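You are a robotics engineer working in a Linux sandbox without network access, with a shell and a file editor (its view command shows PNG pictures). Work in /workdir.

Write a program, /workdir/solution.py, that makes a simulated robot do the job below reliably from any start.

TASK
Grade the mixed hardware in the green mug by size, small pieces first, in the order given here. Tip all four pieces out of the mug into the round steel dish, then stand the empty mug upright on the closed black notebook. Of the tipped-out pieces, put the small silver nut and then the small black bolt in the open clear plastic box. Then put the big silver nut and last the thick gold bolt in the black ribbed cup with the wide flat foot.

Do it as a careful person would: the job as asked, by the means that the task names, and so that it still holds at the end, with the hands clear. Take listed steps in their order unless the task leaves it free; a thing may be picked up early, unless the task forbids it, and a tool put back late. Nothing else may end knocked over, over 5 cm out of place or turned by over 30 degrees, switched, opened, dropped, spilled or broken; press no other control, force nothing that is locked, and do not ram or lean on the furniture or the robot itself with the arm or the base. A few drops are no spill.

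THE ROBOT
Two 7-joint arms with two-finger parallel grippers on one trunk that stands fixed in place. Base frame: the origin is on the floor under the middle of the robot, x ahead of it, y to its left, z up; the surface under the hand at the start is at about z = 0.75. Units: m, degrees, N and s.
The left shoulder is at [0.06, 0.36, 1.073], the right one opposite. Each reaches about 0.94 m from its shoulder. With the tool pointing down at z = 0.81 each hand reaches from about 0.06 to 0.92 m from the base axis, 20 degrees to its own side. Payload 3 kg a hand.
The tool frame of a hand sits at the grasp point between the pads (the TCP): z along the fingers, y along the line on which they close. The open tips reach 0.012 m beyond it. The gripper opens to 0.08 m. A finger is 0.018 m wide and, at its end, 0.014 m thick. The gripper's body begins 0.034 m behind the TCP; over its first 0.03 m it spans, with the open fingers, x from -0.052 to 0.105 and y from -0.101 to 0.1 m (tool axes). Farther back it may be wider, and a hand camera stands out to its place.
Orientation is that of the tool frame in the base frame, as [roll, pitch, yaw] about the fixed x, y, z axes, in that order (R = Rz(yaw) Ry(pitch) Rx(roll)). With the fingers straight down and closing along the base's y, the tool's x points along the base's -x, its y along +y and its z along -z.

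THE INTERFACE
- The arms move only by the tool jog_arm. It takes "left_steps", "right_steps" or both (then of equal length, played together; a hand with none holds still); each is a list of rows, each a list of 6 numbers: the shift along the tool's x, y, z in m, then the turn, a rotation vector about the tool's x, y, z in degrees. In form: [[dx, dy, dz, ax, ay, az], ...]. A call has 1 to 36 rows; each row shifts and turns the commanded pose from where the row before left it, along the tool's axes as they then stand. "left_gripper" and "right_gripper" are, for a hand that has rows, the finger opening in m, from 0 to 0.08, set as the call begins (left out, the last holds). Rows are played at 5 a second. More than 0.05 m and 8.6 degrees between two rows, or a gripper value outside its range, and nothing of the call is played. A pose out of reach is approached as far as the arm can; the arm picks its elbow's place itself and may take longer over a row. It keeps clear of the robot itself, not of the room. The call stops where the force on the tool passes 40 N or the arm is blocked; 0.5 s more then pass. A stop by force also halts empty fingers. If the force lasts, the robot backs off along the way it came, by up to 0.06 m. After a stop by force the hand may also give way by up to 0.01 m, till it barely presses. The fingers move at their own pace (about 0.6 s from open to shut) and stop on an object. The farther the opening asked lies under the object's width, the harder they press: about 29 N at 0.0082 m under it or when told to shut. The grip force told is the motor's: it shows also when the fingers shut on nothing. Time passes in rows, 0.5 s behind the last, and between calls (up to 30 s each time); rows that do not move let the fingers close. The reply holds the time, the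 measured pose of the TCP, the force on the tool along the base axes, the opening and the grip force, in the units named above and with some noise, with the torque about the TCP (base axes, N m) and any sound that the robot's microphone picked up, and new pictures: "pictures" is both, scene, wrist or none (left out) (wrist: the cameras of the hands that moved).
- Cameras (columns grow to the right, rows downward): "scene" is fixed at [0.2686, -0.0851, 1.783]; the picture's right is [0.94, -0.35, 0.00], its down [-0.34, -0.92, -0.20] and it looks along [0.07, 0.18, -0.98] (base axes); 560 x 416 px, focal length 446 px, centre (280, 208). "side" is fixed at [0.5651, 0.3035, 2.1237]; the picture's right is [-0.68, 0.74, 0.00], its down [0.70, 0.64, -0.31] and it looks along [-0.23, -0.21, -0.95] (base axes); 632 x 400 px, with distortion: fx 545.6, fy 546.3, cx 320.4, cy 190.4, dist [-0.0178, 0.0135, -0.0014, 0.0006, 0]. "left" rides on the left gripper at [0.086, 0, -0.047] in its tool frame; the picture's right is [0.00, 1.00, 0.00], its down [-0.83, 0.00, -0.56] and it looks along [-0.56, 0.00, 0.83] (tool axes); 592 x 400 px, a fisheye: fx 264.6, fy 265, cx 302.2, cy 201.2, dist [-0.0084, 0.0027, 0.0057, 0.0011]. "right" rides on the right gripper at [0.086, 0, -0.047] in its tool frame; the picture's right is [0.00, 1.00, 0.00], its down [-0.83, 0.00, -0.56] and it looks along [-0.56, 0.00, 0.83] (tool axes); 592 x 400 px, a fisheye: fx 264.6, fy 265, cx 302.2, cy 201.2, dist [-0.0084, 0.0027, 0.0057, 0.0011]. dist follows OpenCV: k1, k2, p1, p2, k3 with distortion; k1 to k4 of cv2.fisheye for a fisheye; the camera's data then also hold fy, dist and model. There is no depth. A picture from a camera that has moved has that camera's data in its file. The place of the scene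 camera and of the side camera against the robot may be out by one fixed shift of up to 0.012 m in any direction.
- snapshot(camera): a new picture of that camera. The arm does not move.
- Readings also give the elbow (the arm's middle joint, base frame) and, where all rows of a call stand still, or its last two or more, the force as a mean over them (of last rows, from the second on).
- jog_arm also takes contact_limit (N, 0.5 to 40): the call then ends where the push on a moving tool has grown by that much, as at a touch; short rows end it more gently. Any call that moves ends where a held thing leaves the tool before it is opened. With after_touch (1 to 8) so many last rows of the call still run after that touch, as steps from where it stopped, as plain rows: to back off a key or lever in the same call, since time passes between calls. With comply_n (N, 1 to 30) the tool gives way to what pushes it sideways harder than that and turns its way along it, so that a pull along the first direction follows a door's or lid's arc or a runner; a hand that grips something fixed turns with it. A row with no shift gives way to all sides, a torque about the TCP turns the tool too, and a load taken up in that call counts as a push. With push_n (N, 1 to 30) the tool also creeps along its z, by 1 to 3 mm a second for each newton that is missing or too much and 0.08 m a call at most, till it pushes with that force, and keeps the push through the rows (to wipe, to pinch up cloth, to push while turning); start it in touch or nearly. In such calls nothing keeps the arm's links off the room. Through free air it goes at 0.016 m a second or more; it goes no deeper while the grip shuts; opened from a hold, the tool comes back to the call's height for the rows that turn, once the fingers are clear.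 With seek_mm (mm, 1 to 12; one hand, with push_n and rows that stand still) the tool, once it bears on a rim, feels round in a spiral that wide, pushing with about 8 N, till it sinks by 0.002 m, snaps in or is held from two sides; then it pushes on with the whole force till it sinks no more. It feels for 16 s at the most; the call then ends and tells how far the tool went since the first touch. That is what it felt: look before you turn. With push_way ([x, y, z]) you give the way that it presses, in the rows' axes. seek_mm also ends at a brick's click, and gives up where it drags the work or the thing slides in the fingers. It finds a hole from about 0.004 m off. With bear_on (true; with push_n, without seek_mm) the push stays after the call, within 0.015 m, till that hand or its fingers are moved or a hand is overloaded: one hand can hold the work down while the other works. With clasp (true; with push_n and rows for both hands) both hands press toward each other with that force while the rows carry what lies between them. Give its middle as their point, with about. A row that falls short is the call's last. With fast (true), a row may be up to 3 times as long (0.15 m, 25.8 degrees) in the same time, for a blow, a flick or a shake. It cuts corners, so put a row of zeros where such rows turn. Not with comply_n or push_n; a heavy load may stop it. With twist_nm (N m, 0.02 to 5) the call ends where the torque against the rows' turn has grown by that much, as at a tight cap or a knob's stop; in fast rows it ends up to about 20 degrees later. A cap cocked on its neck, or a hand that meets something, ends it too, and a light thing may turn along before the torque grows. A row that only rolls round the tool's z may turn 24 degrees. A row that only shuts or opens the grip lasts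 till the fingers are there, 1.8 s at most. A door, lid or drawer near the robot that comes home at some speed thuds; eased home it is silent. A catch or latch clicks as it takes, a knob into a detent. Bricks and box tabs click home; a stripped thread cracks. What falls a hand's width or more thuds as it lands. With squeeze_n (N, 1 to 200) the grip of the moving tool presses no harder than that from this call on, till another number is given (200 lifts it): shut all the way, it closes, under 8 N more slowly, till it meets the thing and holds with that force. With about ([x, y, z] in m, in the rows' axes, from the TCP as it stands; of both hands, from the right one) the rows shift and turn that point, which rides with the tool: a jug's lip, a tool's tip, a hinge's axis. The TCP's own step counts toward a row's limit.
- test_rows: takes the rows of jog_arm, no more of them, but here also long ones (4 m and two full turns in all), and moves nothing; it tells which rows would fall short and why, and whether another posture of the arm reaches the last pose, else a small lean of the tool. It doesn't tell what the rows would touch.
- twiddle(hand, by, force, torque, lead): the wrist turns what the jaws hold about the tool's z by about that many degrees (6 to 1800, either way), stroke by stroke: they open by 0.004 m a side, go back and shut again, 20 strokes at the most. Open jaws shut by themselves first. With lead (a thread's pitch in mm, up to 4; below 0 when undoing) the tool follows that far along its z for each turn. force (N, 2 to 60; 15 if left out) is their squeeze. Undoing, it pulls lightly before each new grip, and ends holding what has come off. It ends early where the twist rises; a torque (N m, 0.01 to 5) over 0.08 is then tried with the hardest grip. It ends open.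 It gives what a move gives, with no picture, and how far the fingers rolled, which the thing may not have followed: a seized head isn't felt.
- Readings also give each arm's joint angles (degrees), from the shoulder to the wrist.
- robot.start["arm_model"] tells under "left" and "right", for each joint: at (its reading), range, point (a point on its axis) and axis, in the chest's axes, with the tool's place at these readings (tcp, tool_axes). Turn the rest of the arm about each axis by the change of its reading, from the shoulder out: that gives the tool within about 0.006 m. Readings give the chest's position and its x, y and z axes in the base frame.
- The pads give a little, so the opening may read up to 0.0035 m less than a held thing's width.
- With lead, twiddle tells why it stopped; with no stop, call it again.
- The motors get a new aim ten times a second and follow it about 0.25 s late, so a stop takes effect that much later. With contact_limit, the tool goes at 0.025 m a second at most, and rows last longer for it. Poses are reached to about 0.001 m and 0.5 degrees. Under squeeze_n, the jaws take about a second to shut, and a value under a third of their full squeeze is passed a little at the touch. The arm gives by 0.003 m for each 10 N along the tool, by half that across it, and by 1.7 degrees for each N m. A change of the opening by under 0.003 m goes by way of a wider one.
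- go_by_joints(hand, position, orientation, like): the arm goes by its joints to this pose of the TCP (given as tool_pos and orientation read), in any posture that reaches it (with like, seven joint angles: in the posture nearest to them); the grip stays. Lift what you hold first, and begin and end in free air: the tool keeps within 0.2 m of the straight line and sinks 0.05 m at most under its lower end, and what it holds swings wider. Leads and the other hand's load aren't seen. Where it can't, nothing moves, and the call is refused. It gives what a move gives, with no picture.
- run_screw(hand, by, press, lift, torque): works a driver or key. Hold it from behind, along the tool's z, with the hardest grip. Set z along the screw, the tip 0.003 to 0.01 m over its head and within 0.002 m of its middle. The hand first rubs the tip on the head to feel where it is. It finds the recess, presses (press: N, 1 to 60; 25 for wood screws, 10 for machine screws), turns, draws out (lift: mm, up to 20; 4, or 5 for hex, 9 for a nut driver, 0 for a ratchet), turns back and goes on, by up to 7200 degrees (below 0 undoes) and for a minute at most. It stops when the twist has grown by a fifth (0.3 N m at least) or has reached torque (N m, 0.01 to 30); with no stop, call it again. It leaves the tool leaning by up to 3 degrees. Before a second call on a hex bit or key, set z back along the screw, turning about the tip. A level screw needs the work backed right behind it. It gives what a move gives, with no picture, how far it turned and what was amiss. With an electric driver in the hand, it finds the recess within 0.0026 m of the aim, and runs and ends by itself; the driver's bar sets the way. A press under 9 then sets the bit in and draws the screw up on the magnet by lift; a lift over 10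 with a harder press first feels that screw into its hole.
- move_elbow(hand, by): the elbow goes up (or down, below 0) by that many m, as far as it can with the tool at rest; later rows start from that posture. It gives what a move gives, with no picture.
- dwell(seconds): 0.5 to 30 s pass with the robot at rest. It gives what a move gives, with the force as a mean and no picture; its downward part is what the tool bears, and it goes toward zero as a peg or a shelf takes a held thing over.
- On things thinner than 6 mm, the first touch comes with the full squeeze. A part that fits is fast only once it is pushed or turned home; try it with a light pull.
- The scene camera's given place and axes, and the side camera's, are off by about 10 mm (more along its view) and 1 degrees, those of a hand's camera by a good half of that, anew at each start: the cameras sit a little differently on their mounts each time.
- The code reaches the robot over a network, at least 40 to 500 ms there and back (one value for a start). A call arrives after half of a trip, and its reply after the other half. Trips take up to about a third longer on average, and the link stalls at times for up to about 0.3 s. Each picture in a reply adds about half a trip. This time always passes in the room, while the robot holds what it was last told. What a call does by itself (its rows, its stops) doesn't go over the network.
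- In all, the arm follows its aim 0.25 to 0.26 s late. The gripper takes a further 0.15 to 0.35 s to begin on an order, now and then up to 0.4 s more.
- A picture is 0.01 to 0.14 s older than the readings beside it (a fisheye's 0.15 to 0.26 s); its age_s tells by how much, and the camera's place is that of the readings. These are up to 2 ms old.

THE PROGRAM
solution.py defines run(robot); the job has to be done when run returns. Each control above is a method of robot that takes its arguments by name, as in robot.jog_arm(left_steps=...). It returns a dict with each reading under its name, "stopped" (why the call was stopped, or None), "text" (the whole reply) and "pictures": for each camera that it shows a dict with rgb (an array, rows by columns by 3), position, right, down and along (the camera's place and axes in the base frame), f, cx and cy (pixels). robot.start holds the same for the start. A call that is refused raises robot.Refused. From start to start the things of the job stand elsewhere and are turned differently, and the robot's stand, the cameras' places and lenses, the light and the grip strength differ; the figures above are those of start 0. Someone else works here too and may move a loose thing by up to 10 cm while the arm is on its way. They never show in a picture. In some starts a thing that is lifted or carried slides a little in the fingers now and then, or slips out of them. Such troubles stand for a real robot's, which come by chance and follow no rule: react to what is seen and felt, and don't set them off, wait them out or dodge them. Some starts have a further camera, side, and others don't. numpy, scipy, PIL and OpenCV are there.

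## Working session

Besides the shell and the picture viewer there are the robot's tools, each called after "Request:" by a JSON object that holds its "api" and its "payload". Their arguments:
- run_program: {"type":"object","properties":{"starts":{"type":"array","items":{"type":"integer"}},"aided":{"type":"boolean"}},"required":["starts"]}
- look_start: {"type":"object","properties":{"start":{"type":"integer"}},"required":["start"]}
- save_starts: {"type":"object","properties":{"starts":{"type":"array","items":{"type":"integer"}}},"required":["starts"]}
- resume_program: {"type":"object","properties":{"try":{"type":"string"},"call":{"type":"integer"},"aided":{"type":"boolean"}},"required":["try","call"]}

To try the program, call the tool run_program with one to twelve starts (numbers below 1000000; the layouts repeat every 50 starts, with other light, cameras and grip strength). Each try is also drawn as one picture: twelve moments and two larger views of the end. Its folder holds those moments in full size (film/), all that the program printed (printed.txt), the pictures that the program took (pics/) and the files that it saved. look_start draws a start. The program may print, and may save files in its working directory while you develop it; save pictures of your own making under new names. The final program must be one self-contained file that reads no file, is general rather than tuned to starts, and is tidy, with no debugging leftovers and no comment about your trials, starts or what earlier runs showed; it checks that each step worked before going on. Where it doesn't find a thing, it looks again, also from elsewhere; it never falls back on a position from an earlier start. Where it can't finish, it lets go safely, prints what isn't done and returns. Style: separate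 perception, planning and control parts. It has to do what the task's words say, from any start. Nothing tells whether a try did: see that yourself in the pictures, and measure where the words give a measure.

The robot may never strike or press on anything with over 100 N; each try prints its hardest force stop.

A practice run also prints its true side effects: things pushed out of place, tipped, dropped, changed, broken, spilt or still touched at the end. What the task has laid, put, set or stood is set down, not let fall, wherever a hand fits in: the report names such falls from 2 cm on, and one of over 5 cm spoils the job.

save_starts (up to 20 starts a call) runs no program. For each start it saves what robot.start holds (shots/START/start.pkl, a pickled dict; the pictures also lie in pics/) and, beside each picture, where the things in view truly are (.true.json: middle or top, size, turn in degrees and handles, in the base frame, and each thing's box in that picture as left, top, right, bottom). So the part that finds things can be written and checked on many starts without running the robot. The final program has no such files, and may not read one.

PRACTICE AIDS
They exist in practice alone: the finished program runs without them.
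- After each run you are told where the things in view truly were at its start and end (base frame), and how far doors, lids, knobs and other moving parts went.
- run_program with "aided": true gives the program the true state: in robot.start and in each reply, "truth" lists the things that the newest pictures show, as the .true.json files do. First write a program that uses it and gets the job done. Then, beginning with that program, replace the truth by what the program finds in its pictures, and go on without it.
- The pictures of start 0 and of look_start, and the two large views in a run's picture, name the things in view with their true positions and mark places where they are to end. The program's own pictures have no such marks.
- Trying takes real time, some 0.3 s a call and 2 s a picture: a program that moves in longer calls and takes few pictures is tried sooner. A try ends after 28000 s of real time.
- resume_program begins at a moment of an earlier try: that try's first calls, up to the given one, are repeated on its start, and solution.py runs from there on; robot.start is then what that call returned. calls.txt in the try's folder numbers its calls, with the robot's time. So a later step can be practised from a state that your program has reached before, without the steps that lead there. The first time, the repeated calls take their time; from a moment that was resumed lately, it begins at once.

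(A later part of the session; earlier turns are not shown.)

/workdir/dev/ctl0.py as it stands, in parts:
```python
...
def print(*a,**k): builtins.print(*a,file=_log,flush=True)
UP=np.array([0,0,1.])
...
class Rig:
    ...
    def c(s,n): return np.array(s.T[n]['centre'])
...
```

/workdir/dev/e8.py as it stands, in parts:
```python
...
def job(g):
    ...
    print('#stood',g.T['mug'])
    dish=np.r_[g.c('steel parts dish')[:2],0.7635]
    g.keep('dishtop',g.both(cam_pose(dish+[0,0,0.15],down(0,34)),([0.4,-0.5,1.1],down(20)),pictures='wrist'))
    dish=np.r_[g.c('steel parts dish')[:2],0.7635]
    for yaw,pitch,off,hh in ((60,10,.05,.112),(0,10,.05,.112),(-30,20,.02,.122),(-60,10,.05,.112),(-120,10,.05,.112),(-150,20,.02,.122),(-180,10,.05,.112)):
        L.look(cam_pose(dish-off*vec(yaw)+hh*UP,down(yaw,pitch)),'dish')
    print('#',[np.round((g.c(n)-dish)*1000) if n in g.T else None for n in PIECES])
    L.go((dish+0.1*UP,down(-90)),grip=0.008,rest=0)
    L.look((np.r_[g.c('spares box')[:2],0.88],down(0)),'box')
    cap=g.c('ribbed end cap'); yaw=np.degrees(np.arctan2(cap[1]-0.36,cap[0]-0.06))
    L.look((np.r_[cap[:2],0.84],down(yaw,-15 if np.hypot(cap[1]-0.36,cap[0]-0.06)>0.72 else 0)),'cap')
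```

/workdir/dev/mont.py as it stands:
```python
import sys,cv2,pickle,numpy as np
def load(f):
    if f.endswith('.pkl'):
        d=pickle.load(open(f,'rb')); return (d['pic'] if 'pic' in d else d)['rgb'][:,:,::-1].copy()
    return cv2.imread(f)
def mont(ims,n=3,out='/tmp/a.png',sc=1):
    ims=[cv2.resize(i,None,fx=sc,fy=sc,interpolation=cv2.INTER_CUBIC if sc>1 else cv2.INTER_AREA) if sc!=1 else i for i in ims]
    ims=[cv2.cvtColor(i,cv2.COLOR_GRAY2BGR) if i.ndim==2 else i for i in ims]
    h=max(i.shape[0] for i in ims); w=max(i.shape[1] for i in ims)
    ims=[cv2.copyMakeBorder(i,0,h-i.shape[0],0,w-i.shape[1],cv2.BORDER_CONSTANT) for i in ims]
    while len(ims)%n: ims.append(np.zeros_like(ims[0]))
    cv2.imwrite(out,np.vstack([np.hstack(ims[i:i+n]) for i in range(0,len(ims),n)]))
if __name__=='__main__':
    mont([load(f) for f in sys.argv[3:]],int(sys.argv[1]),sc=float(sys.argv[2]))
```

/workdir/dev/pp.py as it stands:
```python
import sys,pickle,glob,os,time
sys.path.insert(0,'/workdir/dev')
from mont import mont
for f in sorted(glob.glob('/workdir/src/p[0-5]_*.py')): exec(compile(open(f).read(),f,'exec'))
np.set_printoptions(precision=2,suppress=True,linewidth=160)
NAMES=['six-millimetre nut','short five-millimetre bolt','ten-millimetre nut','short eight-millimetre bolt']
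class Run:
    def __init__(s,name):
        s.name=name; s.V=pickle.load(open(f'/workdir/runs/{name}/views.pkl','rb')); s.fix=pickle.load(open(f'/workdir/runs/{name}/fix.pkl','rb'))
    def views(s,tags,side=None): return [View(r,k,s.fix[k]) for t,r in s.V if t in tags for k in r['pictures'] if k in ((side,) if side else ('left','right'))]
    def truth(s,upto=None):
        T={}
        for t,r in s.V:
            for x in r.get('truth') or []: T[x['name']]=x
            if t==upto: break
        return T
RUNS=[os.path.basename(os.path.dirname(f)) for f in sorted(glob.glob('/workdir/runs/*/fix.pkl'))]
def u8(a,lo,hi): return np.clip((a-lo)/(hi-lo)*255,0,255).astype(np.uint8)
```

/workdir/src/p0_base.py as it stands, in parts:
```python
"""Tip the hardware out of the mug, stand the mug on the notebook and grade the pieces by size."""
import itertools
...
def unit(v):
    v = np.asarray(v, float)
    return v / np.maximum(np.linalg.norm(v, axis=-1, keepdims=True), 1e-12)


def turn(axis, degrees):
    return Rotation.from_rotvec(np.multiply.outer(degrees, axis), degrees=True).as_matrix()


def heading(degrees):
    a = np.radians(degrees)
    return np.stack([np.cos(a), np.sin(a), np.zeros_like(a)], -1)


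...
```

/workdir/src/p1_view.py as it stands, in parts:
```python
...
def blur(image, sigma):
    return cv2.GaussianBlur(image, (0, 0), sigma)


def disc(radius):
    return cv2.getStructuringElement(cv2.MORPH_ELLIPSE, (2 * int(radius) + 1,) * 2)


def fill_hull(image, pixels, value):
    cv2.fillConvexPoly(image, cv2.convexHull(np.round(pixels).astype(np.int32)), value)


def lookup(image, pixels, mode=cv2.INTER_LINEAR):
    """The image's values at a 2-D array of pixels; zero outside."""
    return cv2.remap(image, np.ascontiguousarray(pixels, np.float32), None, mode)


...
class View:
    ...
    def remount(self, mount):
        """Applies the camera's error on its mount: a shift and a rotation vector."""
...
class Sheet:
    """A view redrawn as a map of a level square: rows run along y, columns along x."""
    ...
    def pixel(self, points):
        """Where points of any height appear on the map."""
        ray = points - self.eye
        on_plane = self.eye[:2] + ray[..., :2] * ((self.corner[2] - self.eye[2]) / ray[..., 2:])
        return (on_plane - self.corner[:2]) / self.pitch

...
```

View /tmp/a.png

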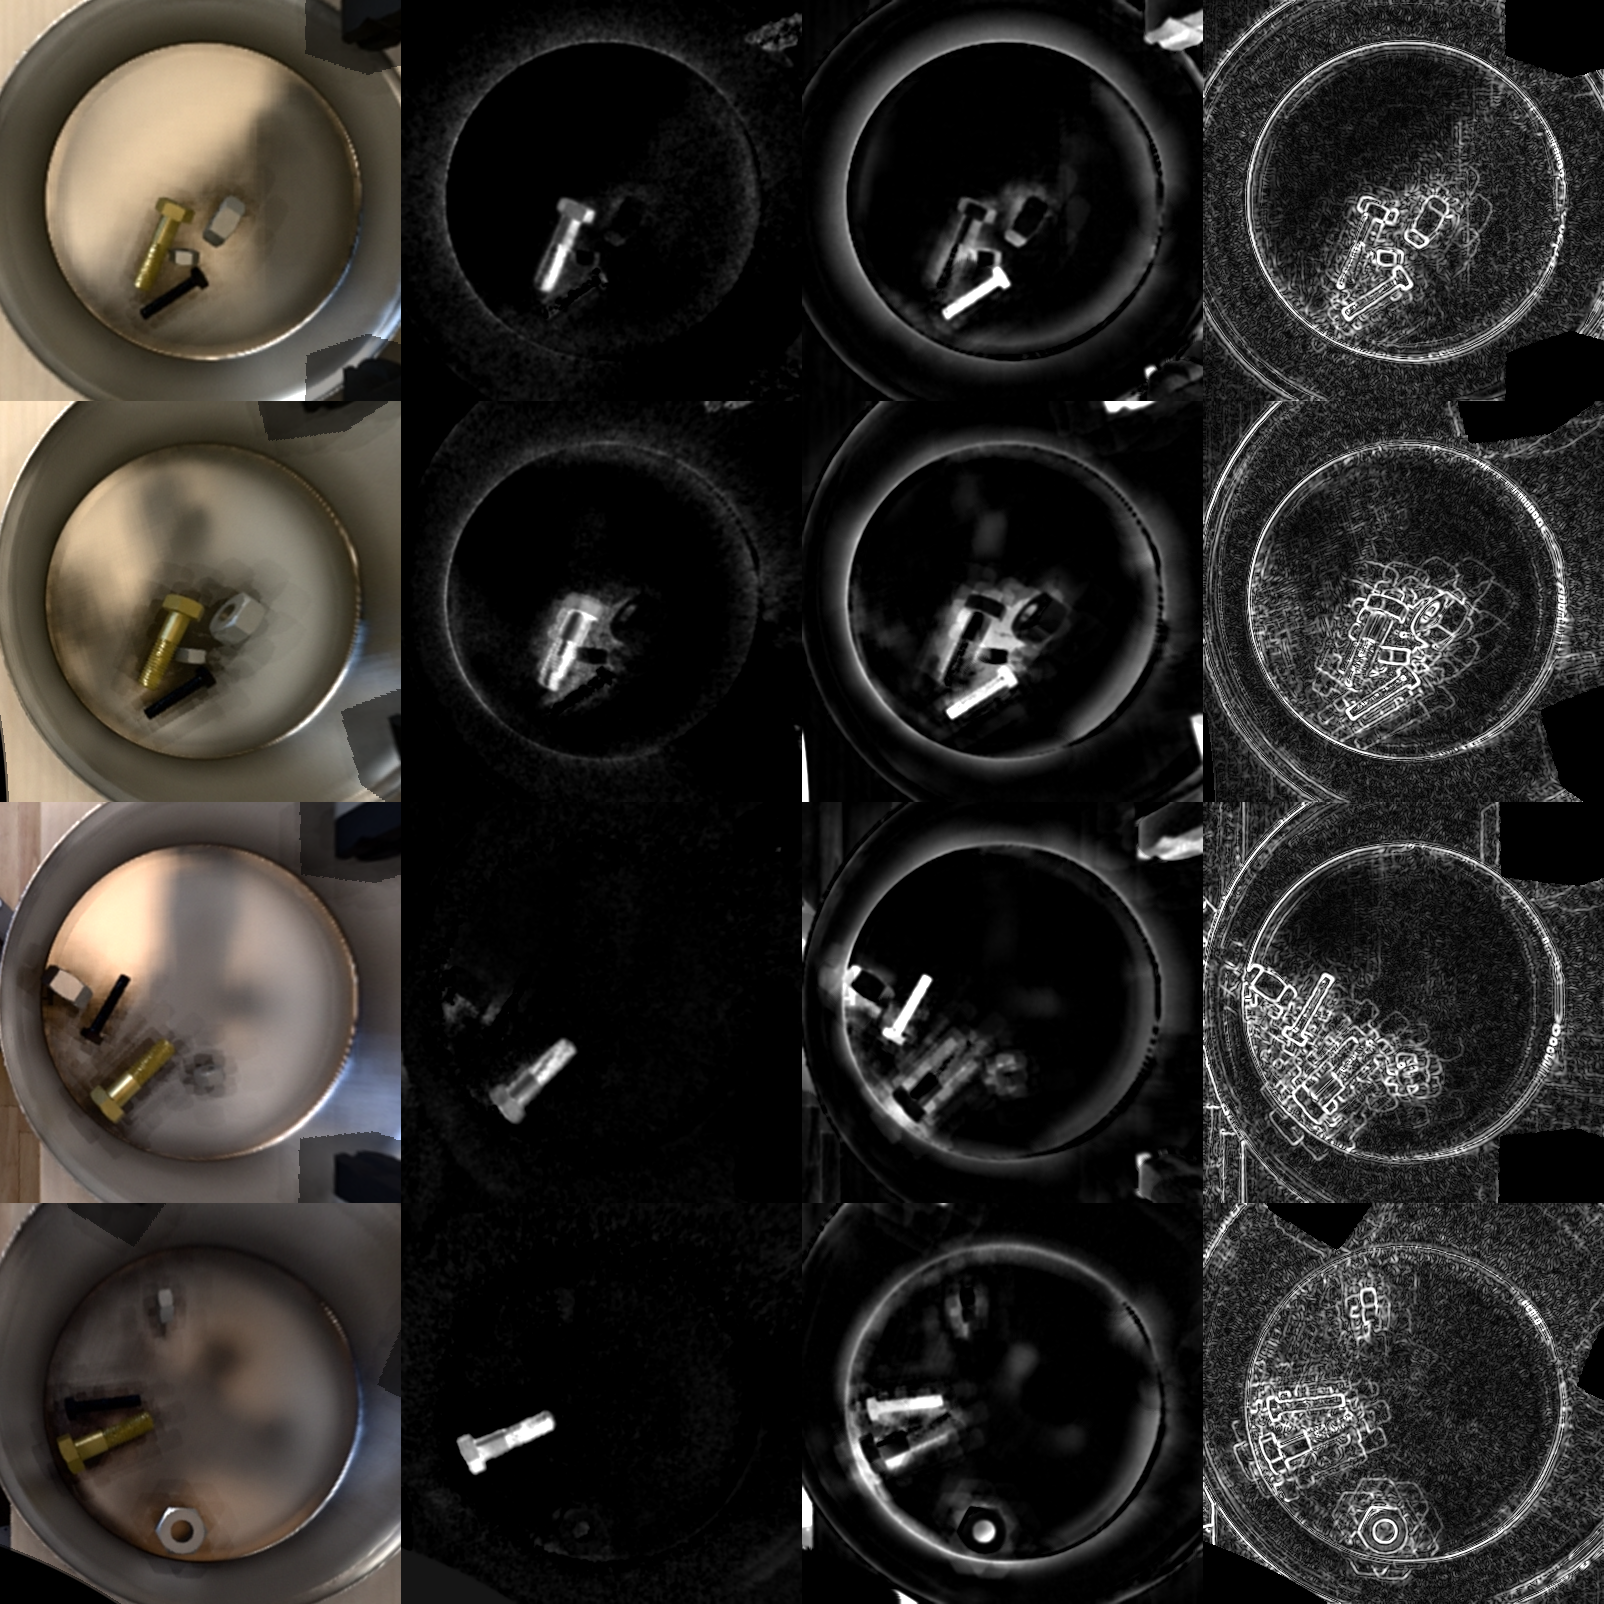

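```bash
cd /workdir && cat > src/p4_pieces.py <<'E'
# ======================================================================================
# Perception: the nuts and bolts
# ======================================================================================

class Hardware:
    """The shape of a hexagon nut or bolt. Its z is its axis; a bolt's head is at the low end."""

    def __init__(self, name, flats, height, bore=0.0, shank=0.0, length=0.0, tint=None):
        self.name, self.flats, self.height, self.shank, self.tint = name, flats, height, shank, tint
        self.length = height + length
        low, end = -self.length / 2, self.length / 2
        high = low + height
        sides = heading(np.arange(6) * 60.0)
        corners = heading(np.arange(6) * 60.0 + 30) * flats / np.sqrt(3) * 0.98
        spacing = flats / 6.5
        edges = []

        def line(a, b, first, second, radius=0.0):
            count = max(2, int(round(np.linalg.norm(b - a) / spacing)))
            for part in (np.arange(count) + 0.5) / count:
                edges.append(np.r_[a + part * (b - a), (b - a) / count, first, second, radius])

        def ring(radius, z, face):
            for angle in np.arange(12) * 30.0:
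                along = heading(angle + 90) * np.pi * radius / 6
                edges.append(np.r_[at(radius * heading(angle), z), along, face, face, 0.0])

        for i in range(6):
            line(at(corners[i - 1], low), at(corners[i], low), sides[i], -UP)
            line(at(corners[i - 1], high), at(corners[i], high), sides[i], UP)
            line(at(corners[i], low), at(corners[i], high), sides[i], sides[(i + 1) % 6])
        self.parts = [np.vstack([corners + low * UP, corners + high * UP])]
        if shank:
            for radius in (-shank / 2, shank / 2):
                line(high * UP, end * UP, UP, -UP, radius)
            ring(shank / 2 * 0.9, end, UP)
            rod = heading(np.arange(8) * 45.0) * shank / 2
            self.parts.append(np.vstack([rod + high * UP, rod + end * UP]))
        else:
            ring(bore / 2, low, -UP)
            ring(bore / 2, high, UP)
        self.edges = np.array(edges, np.float32)
        self.hull = np.vstack(self.parts)
        self.core = np.outer(np.linspace(low + 0.002, end - 0.002, 8), UP).astype(np.float32)
        self.skin = np.vstack([self._skin(part) for part in self.parts])

    @staticmethod
    def _skin(part):
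        """Points about a millimetre apart on the side of a prism."""
        low, high = np.split(part, 2)
        share = np.linspace(0, 1, 6, endpoint=False)[:, None, None]
        loop = (low + share * (np.roll(low, 1, 0) - low)).reshape(-1, 3)
        rise = high[0, 2] - low[0, 2]
        return np.vstack([loop + z * UP for z in np.linspace(0, rise, int(rise / 0.0015) + 2)])

    def attitudes(self):
        """A coarse set of the ways in which it may lie or lean, as rotation matrices."""
        if self.shank:
            table = [(95, 360, 36, (30,)), (65, 360, 18, (30,)), (120, 360, 18, (30,)),
                     (35, 360, 10, (30,)), (150, 360, 10, (30,)), (0, 60, 3, (0,))]
        else:
            table = [(0, 60, 5, (0,)), (90, 180, 15, (0,)), (25, 360, 10, (0, 30)), (55, 360, 12, (0, 30))]
        return np.array([turn(UP, yaw) @ turn(Y, tilt) @ turn(UP, roll) for tilt, span, count, rolls in table
                         for yaw in np.arange(count) * span / count for roll in rolls], np.float32)


SMALL_NUT = Hardware("small silver nut", 0.010, 0.005, bore=0.0051)
BIG_NUT = Hardware("big silver nut", 0.017, 0.008, bore=0.0086)
BLACK_BOLT = Hardware("small black bolt", 0.008, 0.0035, shank=0.005, length=0.025, tint="black")
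GOLD_BOLT = Hardware("thick gold bolt", 0.013, 0.0053, shank=0.008, length=0.030, tint="gold")


@dataclass
class Piece:
    kind: Hardware
    middle: np.ndarray
    axes: np.ndarray
    score: float

    def placed(self, points):
        return self.middle + points @ self.axes.T


class CloseUp(Sheet):
    """A fine map of a spot with loose hardware, with the cues that the pieces are fitted to."""

    def __init__(self, view, middle, half):
        super().__init__(view, middle, half, 0.0004)
        self.fields = {"coarse": self.edges(0.3, 1.9), "fine": self.edges(0.2, 1.0)}
        smooth = blur(self.log, 1.0)
        yellow = smooth @ np.float32([-0.55, 1.0, -0.45])
        yellow -= np.median(yellow[self.clear > 0]) if self.clear.any() else 0.0
        bright = smooth.mean(2)
        dark = cv2.morphologyEx(bright, cv2.MORPH_CLOSE, np.ones((33, 33), np.uint8)) - bright
        gold = np.clip(yellow / 0.12 - 0.4, 0, 1) * (smooth[..., 0] > smooth[..., 1] - 0.05)
        self.tints = {"gold": gold * self.clear, "black": np.clip(dark / 0.6 - 0.8, 0, 1) * (1 - gold) * self.clear}
        self.taken = np.zeros(bright.shape, np.float32)

    def explain(self, piece):
        """Takes a fitted piece out of the cues, so that no other is fitted to it."""
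        cover = np.zeros(self.clear.shape, np.uint8)
        for part in piece.kind.parts:
            fill_hull(cover, self.pixel(piece.placed(part)), 1)
        self.taken = np.maximum(self.taken, cover)
        for field in self.fields.values():
            field[cv2.dilate(cover, disc(1)) > 0] = 0

    def agreement(self, kind, middles, axes, scale):
        """For each pose: edge support, length of visible edge, and share of the wanted tint."""
        edges = kind.edges
        offset = (middles - self.eye).astype(np.float32)
        towards = unit(np.einsum("hi,hij->hj", -offset, axes)).astype(np.float32)
        seen = (towards @ edges[:, 6:9].T > 0) | (towards @ edges[:, 9:12].T > 0)
        rays = offset[:, :, None] + (axes.reshape(-1, 3) @ edges[:, :3].T).reshape(len(axes), 3, -1)
        along = (axes.reshape(-1, 3) @ edges[:, 3:6].T).reshape(rays.shape)
        if kind.shank:
            rays += unit(np.cross(axes[:, :, 2], offset)).astype(np.float32)[:, :, None] * edges[:, 12]
        sx, sy = rays[:, 0] / rays[:, 2], rays[:, 1] / rays[:, 2]
        depth = np.float32((self.corner[2] - self.eye[2]) / self.pitch)
        foot = ((self.eye - self.corner)[:2] / self.pitch).astype(np.float32)
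        field = cv2.remap(self.fields[scale], foot[0] + depth * sx, foot[1] + depth * sy, cv2.INTER_LINEAR)
        tx, ty = along[:, 0] - sx * along[:, 2], along[:, 1] - sy * along[:, 2]
        size = np.sqrt(tx * tx + ty * ty) + np.float32(1e-7)
        support = (seen * ((tx * tx - ty * ty) * field[..., 0] + 2 * tx * ty * field[..., 1]) / size).sum(1)
        core = self.pixel(middles[:, None] + np.swapaxes(axes @ kind.core.T, 1, 2))
        tint = lookup(self.tints[kind.tint], core).mean(1) if kind.tint else -0.1 * lookup(self.taken, core).mean(1)
        return support, (seen * size).sum(1), tint


def pose_scores(maps, kind, spots, axes, scale):
    """Scores poses given as spots (x, y, height of the lowest point over the floor) and axes."""
    lowest = (axes[:, 2] @ kind.hull.T).min(1)
    middles = spots + np.outer(maps[0].corner[2] - lowest, UP)
    scores = np.empty(len(spots))
    for i in range(0, len(spots), 2000):
        part = slice(i, i + 2000)
        support, length, tint = np.mean([m.agreement(kind, middles[part], axes[part], scale) for m in maps], 0)
        usual = 0.4 * np.linalg.norm(kind.edges[:, 3:6], axis=1).sum()
        scores[part] = support / np.sqrt(length * usual) + 0.6 * tint
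    return scores - 12 * np.abs(spots[:, 2]), middles


def likely_spots(maps, kind, radius):
    """The places on the floor where the pictures show something that might be this piece."""
    floor = maps[0].points[::4, ::4]
    inside = np.linalg.norm(floor - maps[0].points.mean((0, 1)), axis=-1) < radius
    if kind.tint:
        cues, heights, count = [m.tints[kind.tint] for m in maps], (0.004, 0.011, 0.018), 150
    else:
        cues = [blur(np.linalg.norm(m.fields["fine"], axis=2) ** 2, 0.35 * kind.flats / m.pitch) for m in maps]
        heights, count = (0.7 * kind.height,), 900
    interest = np.max([np.mean([lookup(cue, m.pixel(floor + z * UP)) for cue, m in zip(cues, maps)], 0)
                       for z in heights], 0)
    return floor[inside][np.argsort(-interest[inside])[:count]] * [1, 1, 0]


def fit_piece(maps, kind, radius):
    """The pose of this piece that agrees best with all the maps."""
    places, attitudes = likely_spots(maps, kind, radius), kind.attitudes()
    spots, axes = np.repeat(places, len(attitudes), 0), np.tile(attitudes, (len(places), 1, 1))
    for some, keep in ((maps[::2], 4000), (maps, 400)):
        best = np.argsort(-pose_scores(some, kind, spots, axes, "coarse")[0])[:keep]
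        spots, axes = spots[best], axes[best]
    rank = [np.sum(np.linalg.norm(spots[:i] - spot, axis=1) < 0.005) for i, spot in enumerate(spots)]
    seeds = np.flatnonzero(np.array(rank) < 10)[:48]
    spots, axes = spots[seeds], axes[seeds]
    random = np.random.default_rng(0)
    for step, size in enumerate(np.geomspace(1.0, 0.12, 20)):
        shape = (len(spots), 30, 3)
        change = random.normal(size=(2,) + shape) * (random.random((2,) + shape) < 0.6) * size
        change[:, :, 0] = 0
        tried = spots[:, None] + 0.0012 * change[0]
        tried[..., 2] = np.maximum(tried[..., 2], -0.0015)
        twist = change[1] * [0.003 / kind.length if kind.shank else 0.18, 0.003 / kind.length if kind.shank else 0.18, 0.2]
        turned = axes[:, None] @ Rotation.from_rotvec(twist.reshape(-1, 3)).as_matrix().reshape(shape + (3,))
        tried, turned = tried.reshape(-1, 3), turned.reshape(-1, 3, 3).astype(np.float32)
        scores, middles = pose_scores(maps, kind, tried, turned, "coarse" if step < 5 else "fine")
        best = scores.reshape(shape[:2]).argmax(1) + shape[1] * np.arange(shape[0])
        best = best[np.argsort(-scores[best])[:48 if step < 11 else 12]]
        spots, axes = tried[best], turned[best]
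    return Piece(kind, middles[best[0]], axes[0].astype(float), float(scores[best[0]]))


def find_pieces(views, kinds, middle, radius):
    """Fits these kinds, the plainest first, on the level floor round middle."""
    maps = [CloseUp(view, middle, radius + 0.03) for view in views]
    found = {}
    for kind in (GOLD_BOLT, BLACK_BOLT, BIG_NUT, SMALL_NUT):
        if kind in kinds:
            piece = fit_piece(maps, kind, radius)
            found[kind] = piece
            for m in maps:
                m.explain(piece)
    return found


E
cat >> dev/pp.py <<'E'
KINDS=[SMALL_NUT,BLACK_BOLT,BIG_NUT,GOLD_BOLT]
def overlay(v,mid,F,half=0.07,pitch=0.0004):
    s=Sheet(v,mid,half,pitch); im=(s.rgb*1.4).clip(0,255).astype(np.uint8)[:,:,::-1].copy()
    for k,col in zip(KINDS,((0,0,255),(255,0,255),(0,255,0),(255,255,0))):
        if k in F:
            for part in k.parts:
                q=(s.pixel(F[k].placed(part))*16).astype(np.int32); a,b=np.split(q,2)
                cv2.polylines(im,[a,b]+[np.array(x) for x in zip(a,b)][::(1 if len(a)==6 else 2)],True,col,1,cv2.LINE_AA,4)
    return im
E
cat > dev/t5.py <<'E'
from pp import *
ims=[]
for run in (sys.argv[1:] or RUNS):
    r=Run(run); T=r.truth('dishtop'); d=at(T['steel parts dish']['centre'],0.7635); T=r.truth()
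    V=r.views(['dishtop','dish'],'left'); V=[V[i] for i in (0,1,2,4,5,7)]
    t=time.time(); F=find_pieces(V,KINDS,d,0.062)
    print(run,'%.1fs'%(time.time()-t),' | '.join('%.2f %s t%.0f'%(F[k].score,np.round((F[k].middle-T[n]['centre'])*1e3,1),np.degrees(np.arccos(F[k].axes[2,2]))) for k,n in zip(KINDS,NAMES) if k in F),flush=True)
    ims+=[overlay(V[0],d,F),overlay(V[3],d,F)]
mont(ims,4,sc=1.2)
E
cd dev; python3 t5.py
```

```text
009_start2 4.2s 0.21 [-35.5 -62.9   1.7] t67 | 0.90 [-0.3 -0.4  1.1] t116 | 0.23 [-1.   0.   1.9] t27 | 0.81 [ 0.4 -0.6  1.7] t98
009_start37 4.6s 0.41 [0.5 0.2 1.2] t90 | 1.09 [ 1.1 -0.4  0.7] t93 | 0.41 [ 1.2 -0.2  1.3] t89 | 1.03 [1.1 0.3 1.7] t94
010_start10 4.5s 0.46 [-0.7 -0.4  1.5] t16 | 1.04 [-1.  -0.7  0.7] t96 | 0.28 [-1.3  0.1  2.5] t90 | 0.74 [-1.  -0.6  2.2] t94
010_start11 4.7s 0.14 [-21.9  -8.8  -4.8] t59 | 0.74 [0.4 0.6 3. ] t48 | 0.53 [-1.   0.3  2.1] t2 | 0.85 [-0.1 -0.1  1.8] t101
010_start6 5.2s 0.41 [ 0.2 -1.   0. ] t88 | 1.09 [ 0.9 -0.4 -0.1] t0 | 0.61 [ 0.2 -0.2 -0.2] t7 | 0.94 [-21.9   4.2  12.2] t0
010_start7 4.5s 0.42 [ 0.8 -1.5  2. ] t5 | 1.10 [ 0.7 -1.3  1.8] t94 | 0.39 [ 0.3 -1.5  1.4] t4 | 1.03 [ 1.  -0.6  2.1] t96
010_start8 5.3s 0.32 [-0.7 -0.7  1.3] t87 | 1.07 [-1.  -0.1  0.5] t96 | 0.46 [-0.9 -0.2  1.7] t90 | 0.98 [-0.4 -0.5  1.9] t96
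010_start9 4.8s 0.40 [0.4 0.3 0.6] t85 | 1.02 [ 0.6 -0.1  0.6] t97 | 0.46 [-0.1  0.4  0.5] t7 | 1.03 [0.3 0.3 0.9] t97
```

View /tmp/a.png

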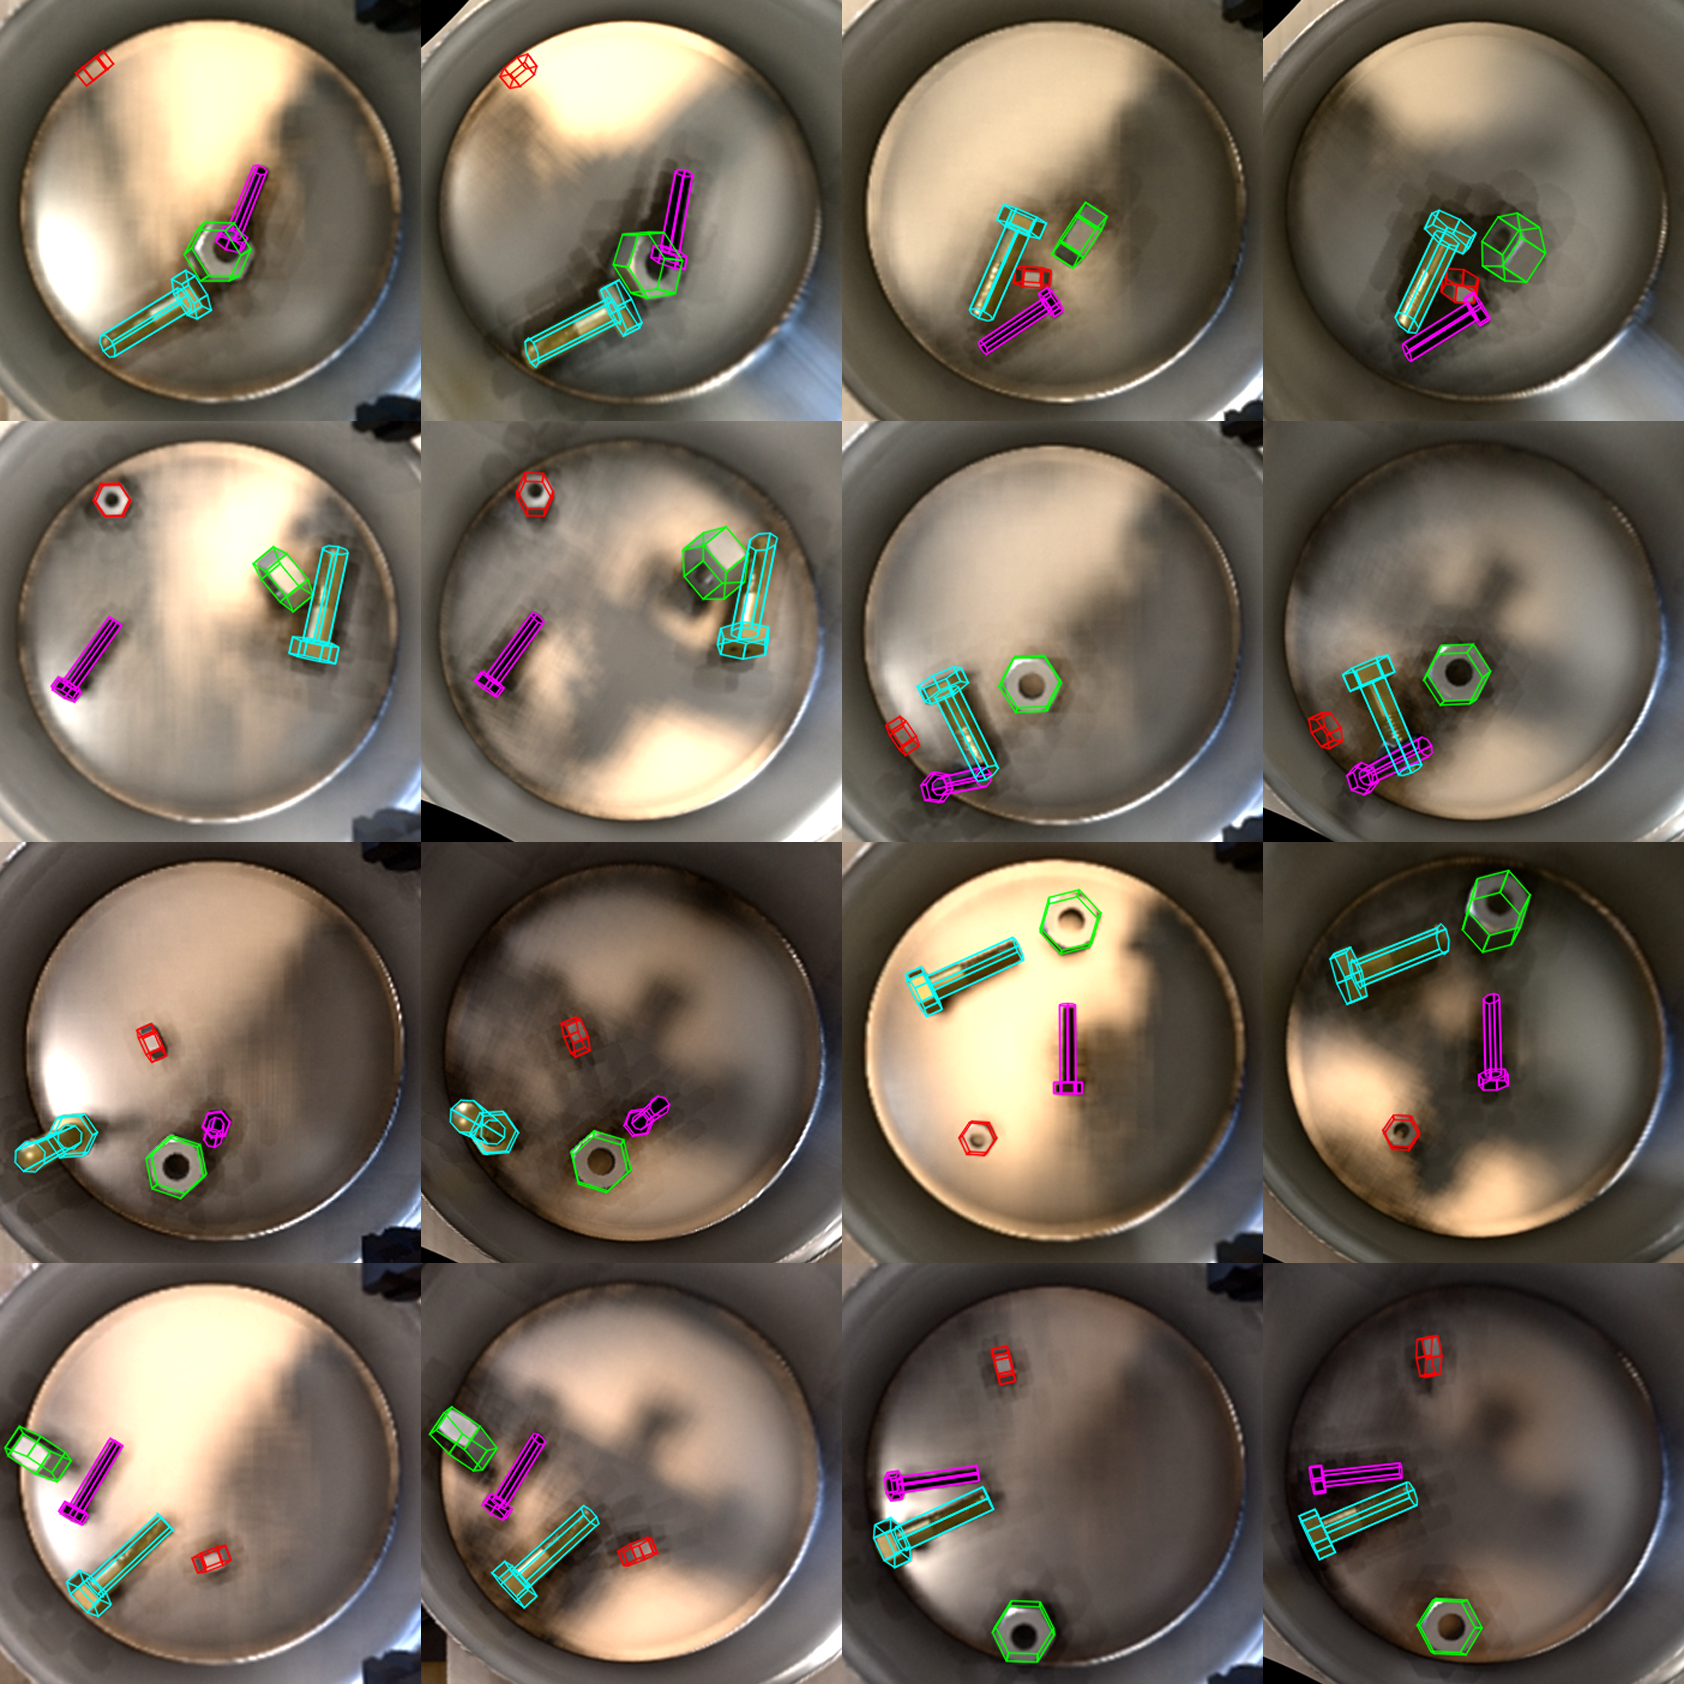

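```bash
cd /workdir
cat > src/p2_mount.py <<'E'
# ======================================================================================
# Perception: how a hand camera really sits on its mount
# ======================================================================================

def grain_matches(views, table, pitch, reach, plain_only):
    """Pairs of points of the table's plane at which two views show the same patch of it."""
    half = 16
    middle = np.mean([at(view.tool[0], table) for view in views], 0)
    window = np.ones((2 * half + 1,) * 2, np.uint8)
    sheets = [Sheet(view, middle, 0.35, pitch) for view in views]
    textures, usable = [], []
    for sheet in sheets:
        bright = sheet.log.mean(2)
        textures.append(blur(bright, 1.0) - blur(bright, 5.0))
        good = cv2.erode(sheet.clear * (sheet.grain < 0.0023), window) > 0
        if plain_only:
            good &= cv2.morphologyEx(bright, cv2.MORPH_GRADIENT, window) < 0.6
        usable.append(good)
    margin = half + reach
    steps = range(margin, len(textures[0]) - margin, half)
    matches = []
    for (i, j), row, column in itertools.product(itertools.combinations(range(len(views)), 2), steps, steps):
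        if not (usable[i][row, column] and usable[j][row, column]):
            continue
        patch = textures[i][row - half:row + half + 1, column - half:column + half + 1]
        area = textures[j][row - margin:row + margin + 1, column - margin:column + margin + 1]
        likeness = cv2.matchTemplate(area, patch, cv2.TM_CCOEFF_NORMED)
        _, peak, _, (u, v) = cv2.minMaxLoc(likeness)
        if peak < 0.6 or min(u, v) < 1 or max(u, v) > 2 * reach - 1:
            continue
        n = likeness[v - 1:v + 2, u - 1:u + 2]
        mixed = (n[2, 2] - n[2, 0] - n[0, 2] + n[0, 0]) / 4
        curvature = -np.array([[n[1, 0] + n[1, 2] - 2 * peak, mixed], [mixed, n[0, 1] + n[2, 1] - 2 * peak]])
        sharpness, ways = np.linalg.eigh(curvature)
        if sharpness[0] > 1e-4:
            slope = np.array([n[1, 2] - n[1, 0], n[2, 1] - n[0, 1]]) / 2
            shift = np.clip(np.linalg.solve(curvature, slope), -1, 1) + [u - reach, v - reach]
            trust = np.maximum(sharpness - 0.25 * (1 - peak), 1e-5) / (1.03 - peak)
            point = sheets[i].points[row, column]
            matches.append((i, j, (point - views[i].eye) @ views[i].axes,
                            (point + at(shift * pitch, 0) - views[j].eye) @ views[j].axes, (ways * np.sqrt(trust)).T))
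    return [np.array(column) for column in zip(*matches)]


def calibrate(views, table):
    """The mount's error and the table's height under which all views agree on the wood's grain."""
    eyes, frames = np.array([v.given_eye for v in views]), np.array([v.given_axes for v in views])
    prior = np.r_[np.zeros(6), table]
    spread = np.array([0.008] * 3 + [0.012] * 3 + [ZS])
    guess = prior

    def on_table(x, index, rays):
        eye = eyes[index] + frames[index] @ x[:3]
        way = np.einsum("nij,nj->ni", frames[index], Rotation.from_rotvec(x[3:6]).apply(rays))
        return (eye + way * ((x[6] - eye[:, 2:]) / way[:, 2:]))[:, :2]

    for pitch, reach, plain_only, noise in ((0.002, 18, False, 0.003), (0.001, 8, True, 0.001), (0.001, 4, True, 0.0004)):
        matches = grain_matches(views, guess[6], pitch, reach, plain_only)
        if not matches:
            break
        i, j, first, second, weights = matches

        def misfit(x, scale):
            gaps = np.einsum("nij,nj->ni", weights, on_table(x, i, first) - on_table(x, j, second))
            return np.r_[gaps.ravel() / scale, (x - prior) / spread]

        for scale in (4 * noise, 2 * noise, noise):
            guess = least_squares(misfit, guess, loss="cauchy", x_scale=spread, args=(scale,)).x
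        for view in views:
            view.remount(guess)
    return guess[:6], guess[6]


E
cat > dev/t6.py <<'E'
import pp
from pp import *
for run in sys.argv[1:]:
  r=Run(run); T=r.truth('dishtop'); d=at(T['steel parts dish']['centre'],0.7635); T=r.truth()
  for tag,zs,tags in (('free',0.005,['start','survey']),('fixed',1e-5,['start','survey']),('more',0.005,['start','survey','dishtop','dish'])):
    pp.ZS=zs; r.fix['left']=np.zeros(6); t=time.time()
    m,z=calibrate(r.views(tags,'left'),0.75); r.fix['left']=m; t=time.time()-t
    V=r.views(['dishtop','dish'],'left'); V=[V[i] for i in (0,1,2,4,5,7)]
    F=find_pieces(V,KINDS,d,0.062); E=np.array([(F[k].middle-T[n]['centre'])*1e3 for k,n in zip(KINDS,NAMES)]); ok=np.abs(E).max(1)<5
    print(run,tag,'%.0fs'%t,np.round(m[:3]*1e3,1),np.degrees(m[3:]),'%.4f'%z,'err',np.round(E[ok].mean(0),1),'sc',np.array([F[k].score for k in KINDS]),flush=True)
E
cd dev; export OMP_NUM_THREADS=1; (python3 t6.py 009_start2 009_start37 010_start6 010_start7 > /tmp/o1 &  python3 t6.py 010_start8 010_start9 010_start10 010_start11 > /tmp/o2; wait); cat /tmp/o1 /tmp/o2
```

```text
009_start2 free 7s [0.9 2.7 3. ] [-0.05 -0.34 -0.03] 0.7516 err [-0.3 -0.3  1.9] sc [0.2  0.89 0.23 0.79]
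009_start2 fixed 6s [0.9 2.7 3. ] [-0.05 -0.34 -0.03] 0.7516 err [-0.3 -0.4  1.9] sc [0.2  0.89 0.23 0.79]
009_start2 more 12s [1.2 1.9 2.8] [-0.12 -0.42 -0.09] 0.7510 err [-0.5 -0.1  0.8] sc [0.2  0.93 0.23 0.82]
009_start37 free 6s [ 0.7 -2.6  2.5] [ 0.02 -0.06  0.51] 0.7508 err [0.9 0.  1.1] sc [0.42 1.1  0.42 1.04]
009_start37 fixed 6s [ 0.7 -2.6  2.5] [ 0.02 -0.06  0.53] 0.7508 err [ 1. -0.  1.] sc [0.42 1.1  0.43 1.04]
009_start37 more 10s [ 0.7 -2.8  2.5] [-0.03 -0.06  0.32] 0.7508 err [0.8 0.  0.9] sc [0.41 1.11 0.42 1.04]
010_start6 free 5s [ 2.7  4.9 -2.9] [ 0.51 -0.44 -0.08] 0.7506 err [ 0.5 -0.6  0.1] sc [0.4  1.08 0.63 0.94]
010_start6 fixed 5s [ 2.7  4.8 -2.9] [ 0.51 -0.44 -0.09] 0.7505 err [ 0.5 -0.5  0. ] sc [0.41 1.08 0.62 0.94]
010_start6 more 13s [ 2.7  4.4 -2.5] [ 0.45 -0.44 -0.27] 0.7499 err [ 0.4 -0.6 -0.6] sc [0.42 1.11 0.62 0.95]
010_start7 free 7s [-1.  -2.8  3.2] [ 0.22  0.4  -0.11] 0.7505 err [ 0.8 -1.2  2.2] sc [0.42 1.09 0.39 1.01]
010_start7 fixed 7s [-1.1 -2.7  3.2] [ 0.23  0.41 -0.1 ] 0.7504 err [ 0.8 -1.2  2.1] sc [0.41 1.09 0.39 1.01]
010_start7 more 9s [-0.9 -3.5  3.1] [ 0.17  0.37 -0.11] 0.7506 err [ 0.5 -1.1  1.1] sc [0.41 1.12 0.39 1.04]
010_start8 free 7s [ -1.    0.9 -17.7] [ 0.37 -0.22  0.23] 0.7511 err [-0.7 -0.4  1.3] sc [0.33 1.07 0.47 1.  ]
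010_start8 fixed 7s [ -1.    0.9 -17.7] [ 0.37 -0.22  0.23] 0.7511 err [-0.7 -0.4  1.4] sc [0.33 1.07 0.47 1.  ]
010_start8 more 14s [ -0.9   0.5 -17.9] [ 0.33 -0.23  0.15] 0.7509 err [-0.9 -0.3  0.7] sc [0.34 1.08 0.48 1.01]
010_start9 free 7s [-3.8  2.4  1.5] [-0.1   0.27  0.71] 0.7502 err [0.4 0.2 0.7] sc [0.41 1.04 0.48 1.05]
010_start9 fixed 6s [-3.8  2.4  1.4] [-0.1   0.27  0.7 ] 0.7500 err [0.3 0.2 0.8] sc [0.41 1.04 0.48 1.05]
010_start9 more 11s [-3.5  2.4  1.7] [-0.09  0.19  0.73] 0.7502 err [0.3 0.2 0.6] sc [0.37 0.98 0.43 0.98]
010_start10 free 5s [2.9 8.1 4.7] [-0.15  0.39  0.7 ] 0.7509 err [-1.  -0.4  1.9] sc [0.46 1.03 0.28 0.73]
010_start10 fixed 5s [2.9 8.1 4.7] [-0.15  0.39  0.7 ] 0.7509 err [-0.7 -0.3  2. ] sc [0.46 1.03 0.29 0.69]
010_start10 more 10s [3.1 7.9 4.6] [-0.15  0.35  0.73] 0.7508 err [-1.1 -0.4  1.4] sc [0.47 1.02 0.29 0.75]
010_start11 free 6s [-0.9  0.6  8.4] [ 0.38  0.62 -0.26] 0.7512 err [-0.4  0.3  2.3] sc [0.14 0.74 0.54 0.85]
010_start11 fixed 7s [-0.9  0.6  8.4] [ 0.38  0.62 -0.26] 0.7512 err [-0.4  0.3  2.3] sc [0.15 0.74 0.54 0.86]
010_start11 more 9s [-0.8 -0.   8.3] [ 0.31  0.59 -0.31] 0.7510 err [-1.2  1.   1. ] sc [0.18 0.69 0.56 0.89]
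```

```bash
cd /workdir && sed -i 's/\[ZS\]/[0.005]/' src/p2_mount.py && cd dev && cat > t7.py <<'E'
from pp import *
rs=np.arange(0.015,0.09,0.0005); ims=[]
ang=np.arange(72)*5.
for name,tags,zs in (('steel parts dish',['dishtop','dish','carry','box'],np.arange(.745,.805,.0005)),('ribbed end cap',['cap','carry','poured','survey'],np.arange(.745,.805,.0005)),('mug',['mug','survey'],np.arange(.80,.86,.0005))):
    acc=np.zeros((len(zs),len(rs))); n=0
    for run in RUNS:
        r=Run(run); T=r.truth('mug' if name=='mug' else 'dishtop'); c=np.array(T[name]['centre'])
        if name=='mug': c[1]+=0.019
        for v in r.views(tags):
            if np.linalg.norm(v.eye-c)>0.3: continue
            s=Sheet(v,at(c,zs.mean()),0.12,0.0007); e=s.edges(0.2)
            for i,z in enumerate(zs):
                P=at(c,z)+rs[:,None,None]*heading(ang); f=lookup(e,s.pixel(P))
                acc[i]+=(f*heading(2*(ang+90))[:,:2]).sum(2).mean(1)
            n+=1
    acc/=n; pk=(cv2.dilate(acc,np.ones((9,5)))==acc)&(acc>0.08)
    print(name,n,sorted([(round(acc[i,j],2),round(rs[j]*1e3,1),round(zs[i]*1e3,1)) for i,j in zip(*np.nonzero(pk))])[::-1][:8].__repr__().replace('np.float64',''))
for name,tags,zs in (('spares box',['box','survey'],(.751,.756,.805,.808,.811)),('notebook',['survey'],(.762,))):
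  for z in zs:
    acc=0;n=0
    for run in RUNS:
        r=Run(run); T=r.truth('dishtop'); c=np.array(T[name]['centre']); y=T[name]['yaw']
        for v in r.views(tags):
            if np.linalg.norm(v.eye-c)>0.33: continue
            s=Sheet(v,at(c,z),0.16,0.0008); e=np.linalg.norm(s.edges(0.1),axis=2)
            g=np.dstack(np.meshgrid(np.arange(-240,240),np.arange(-240,240),0))*0.0005
            P=s.pixel(at(c,z)+g@turn(UP,y).T); acc=acc+lookup(e,P); n=n+lookup(s.clear,P).astype(float)
    im=cv2.cvtColor(u8(acc/(n+1),0.05,0.7),cv2.COLOR_GRAY2BGR)
    for k in range(0,480,20): im[238:242,k]=(0,0,255); im[k,238:242]=(0,0,255)
    ims.append(im)
print(T['spares box'],T['notebook'])
mont(ims,3)
E
python3 t7.py
```

```text
steel parts dish 75 [((0.22), (63.0), (762.5)), ((0.21), (74.0), (793.5)), ((0.2), (62.0), (766.5)), ((0.08), (70.0), (790.5))]
ribbed end cap 15 [((0.44), (28.0), (775.0)), ((0.34), (35.0), (753.5)), ((0.11), (38.5), (763.0)), ((0.11), (33.5), (768.0)), ((0.1), (29.0), (754.0)), ((0.09), (21.5), (761.0)), ((0.08), (28.0), (751.5))]
mug 36 [((0.2), (37.0), (846.0)), ((0.14), (39.0), (843.5))]
{'name': 'spares box', 'centre': [0.363, 0.386, 0.78], 'size': [0.162, 0.09, 0.061], 'yaw': -49.0, 'tilt': 0, 'foot_top_z': [0.75, 0.811]} {'name': 'notebook', 'centre': [0.58, -0.143, 0.756], 'size': [0.155, 0.21, 0.013], 'yaw': -3.0, 'tilt': 0, 'foot_top_z': [0.75, 0.763]}
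```

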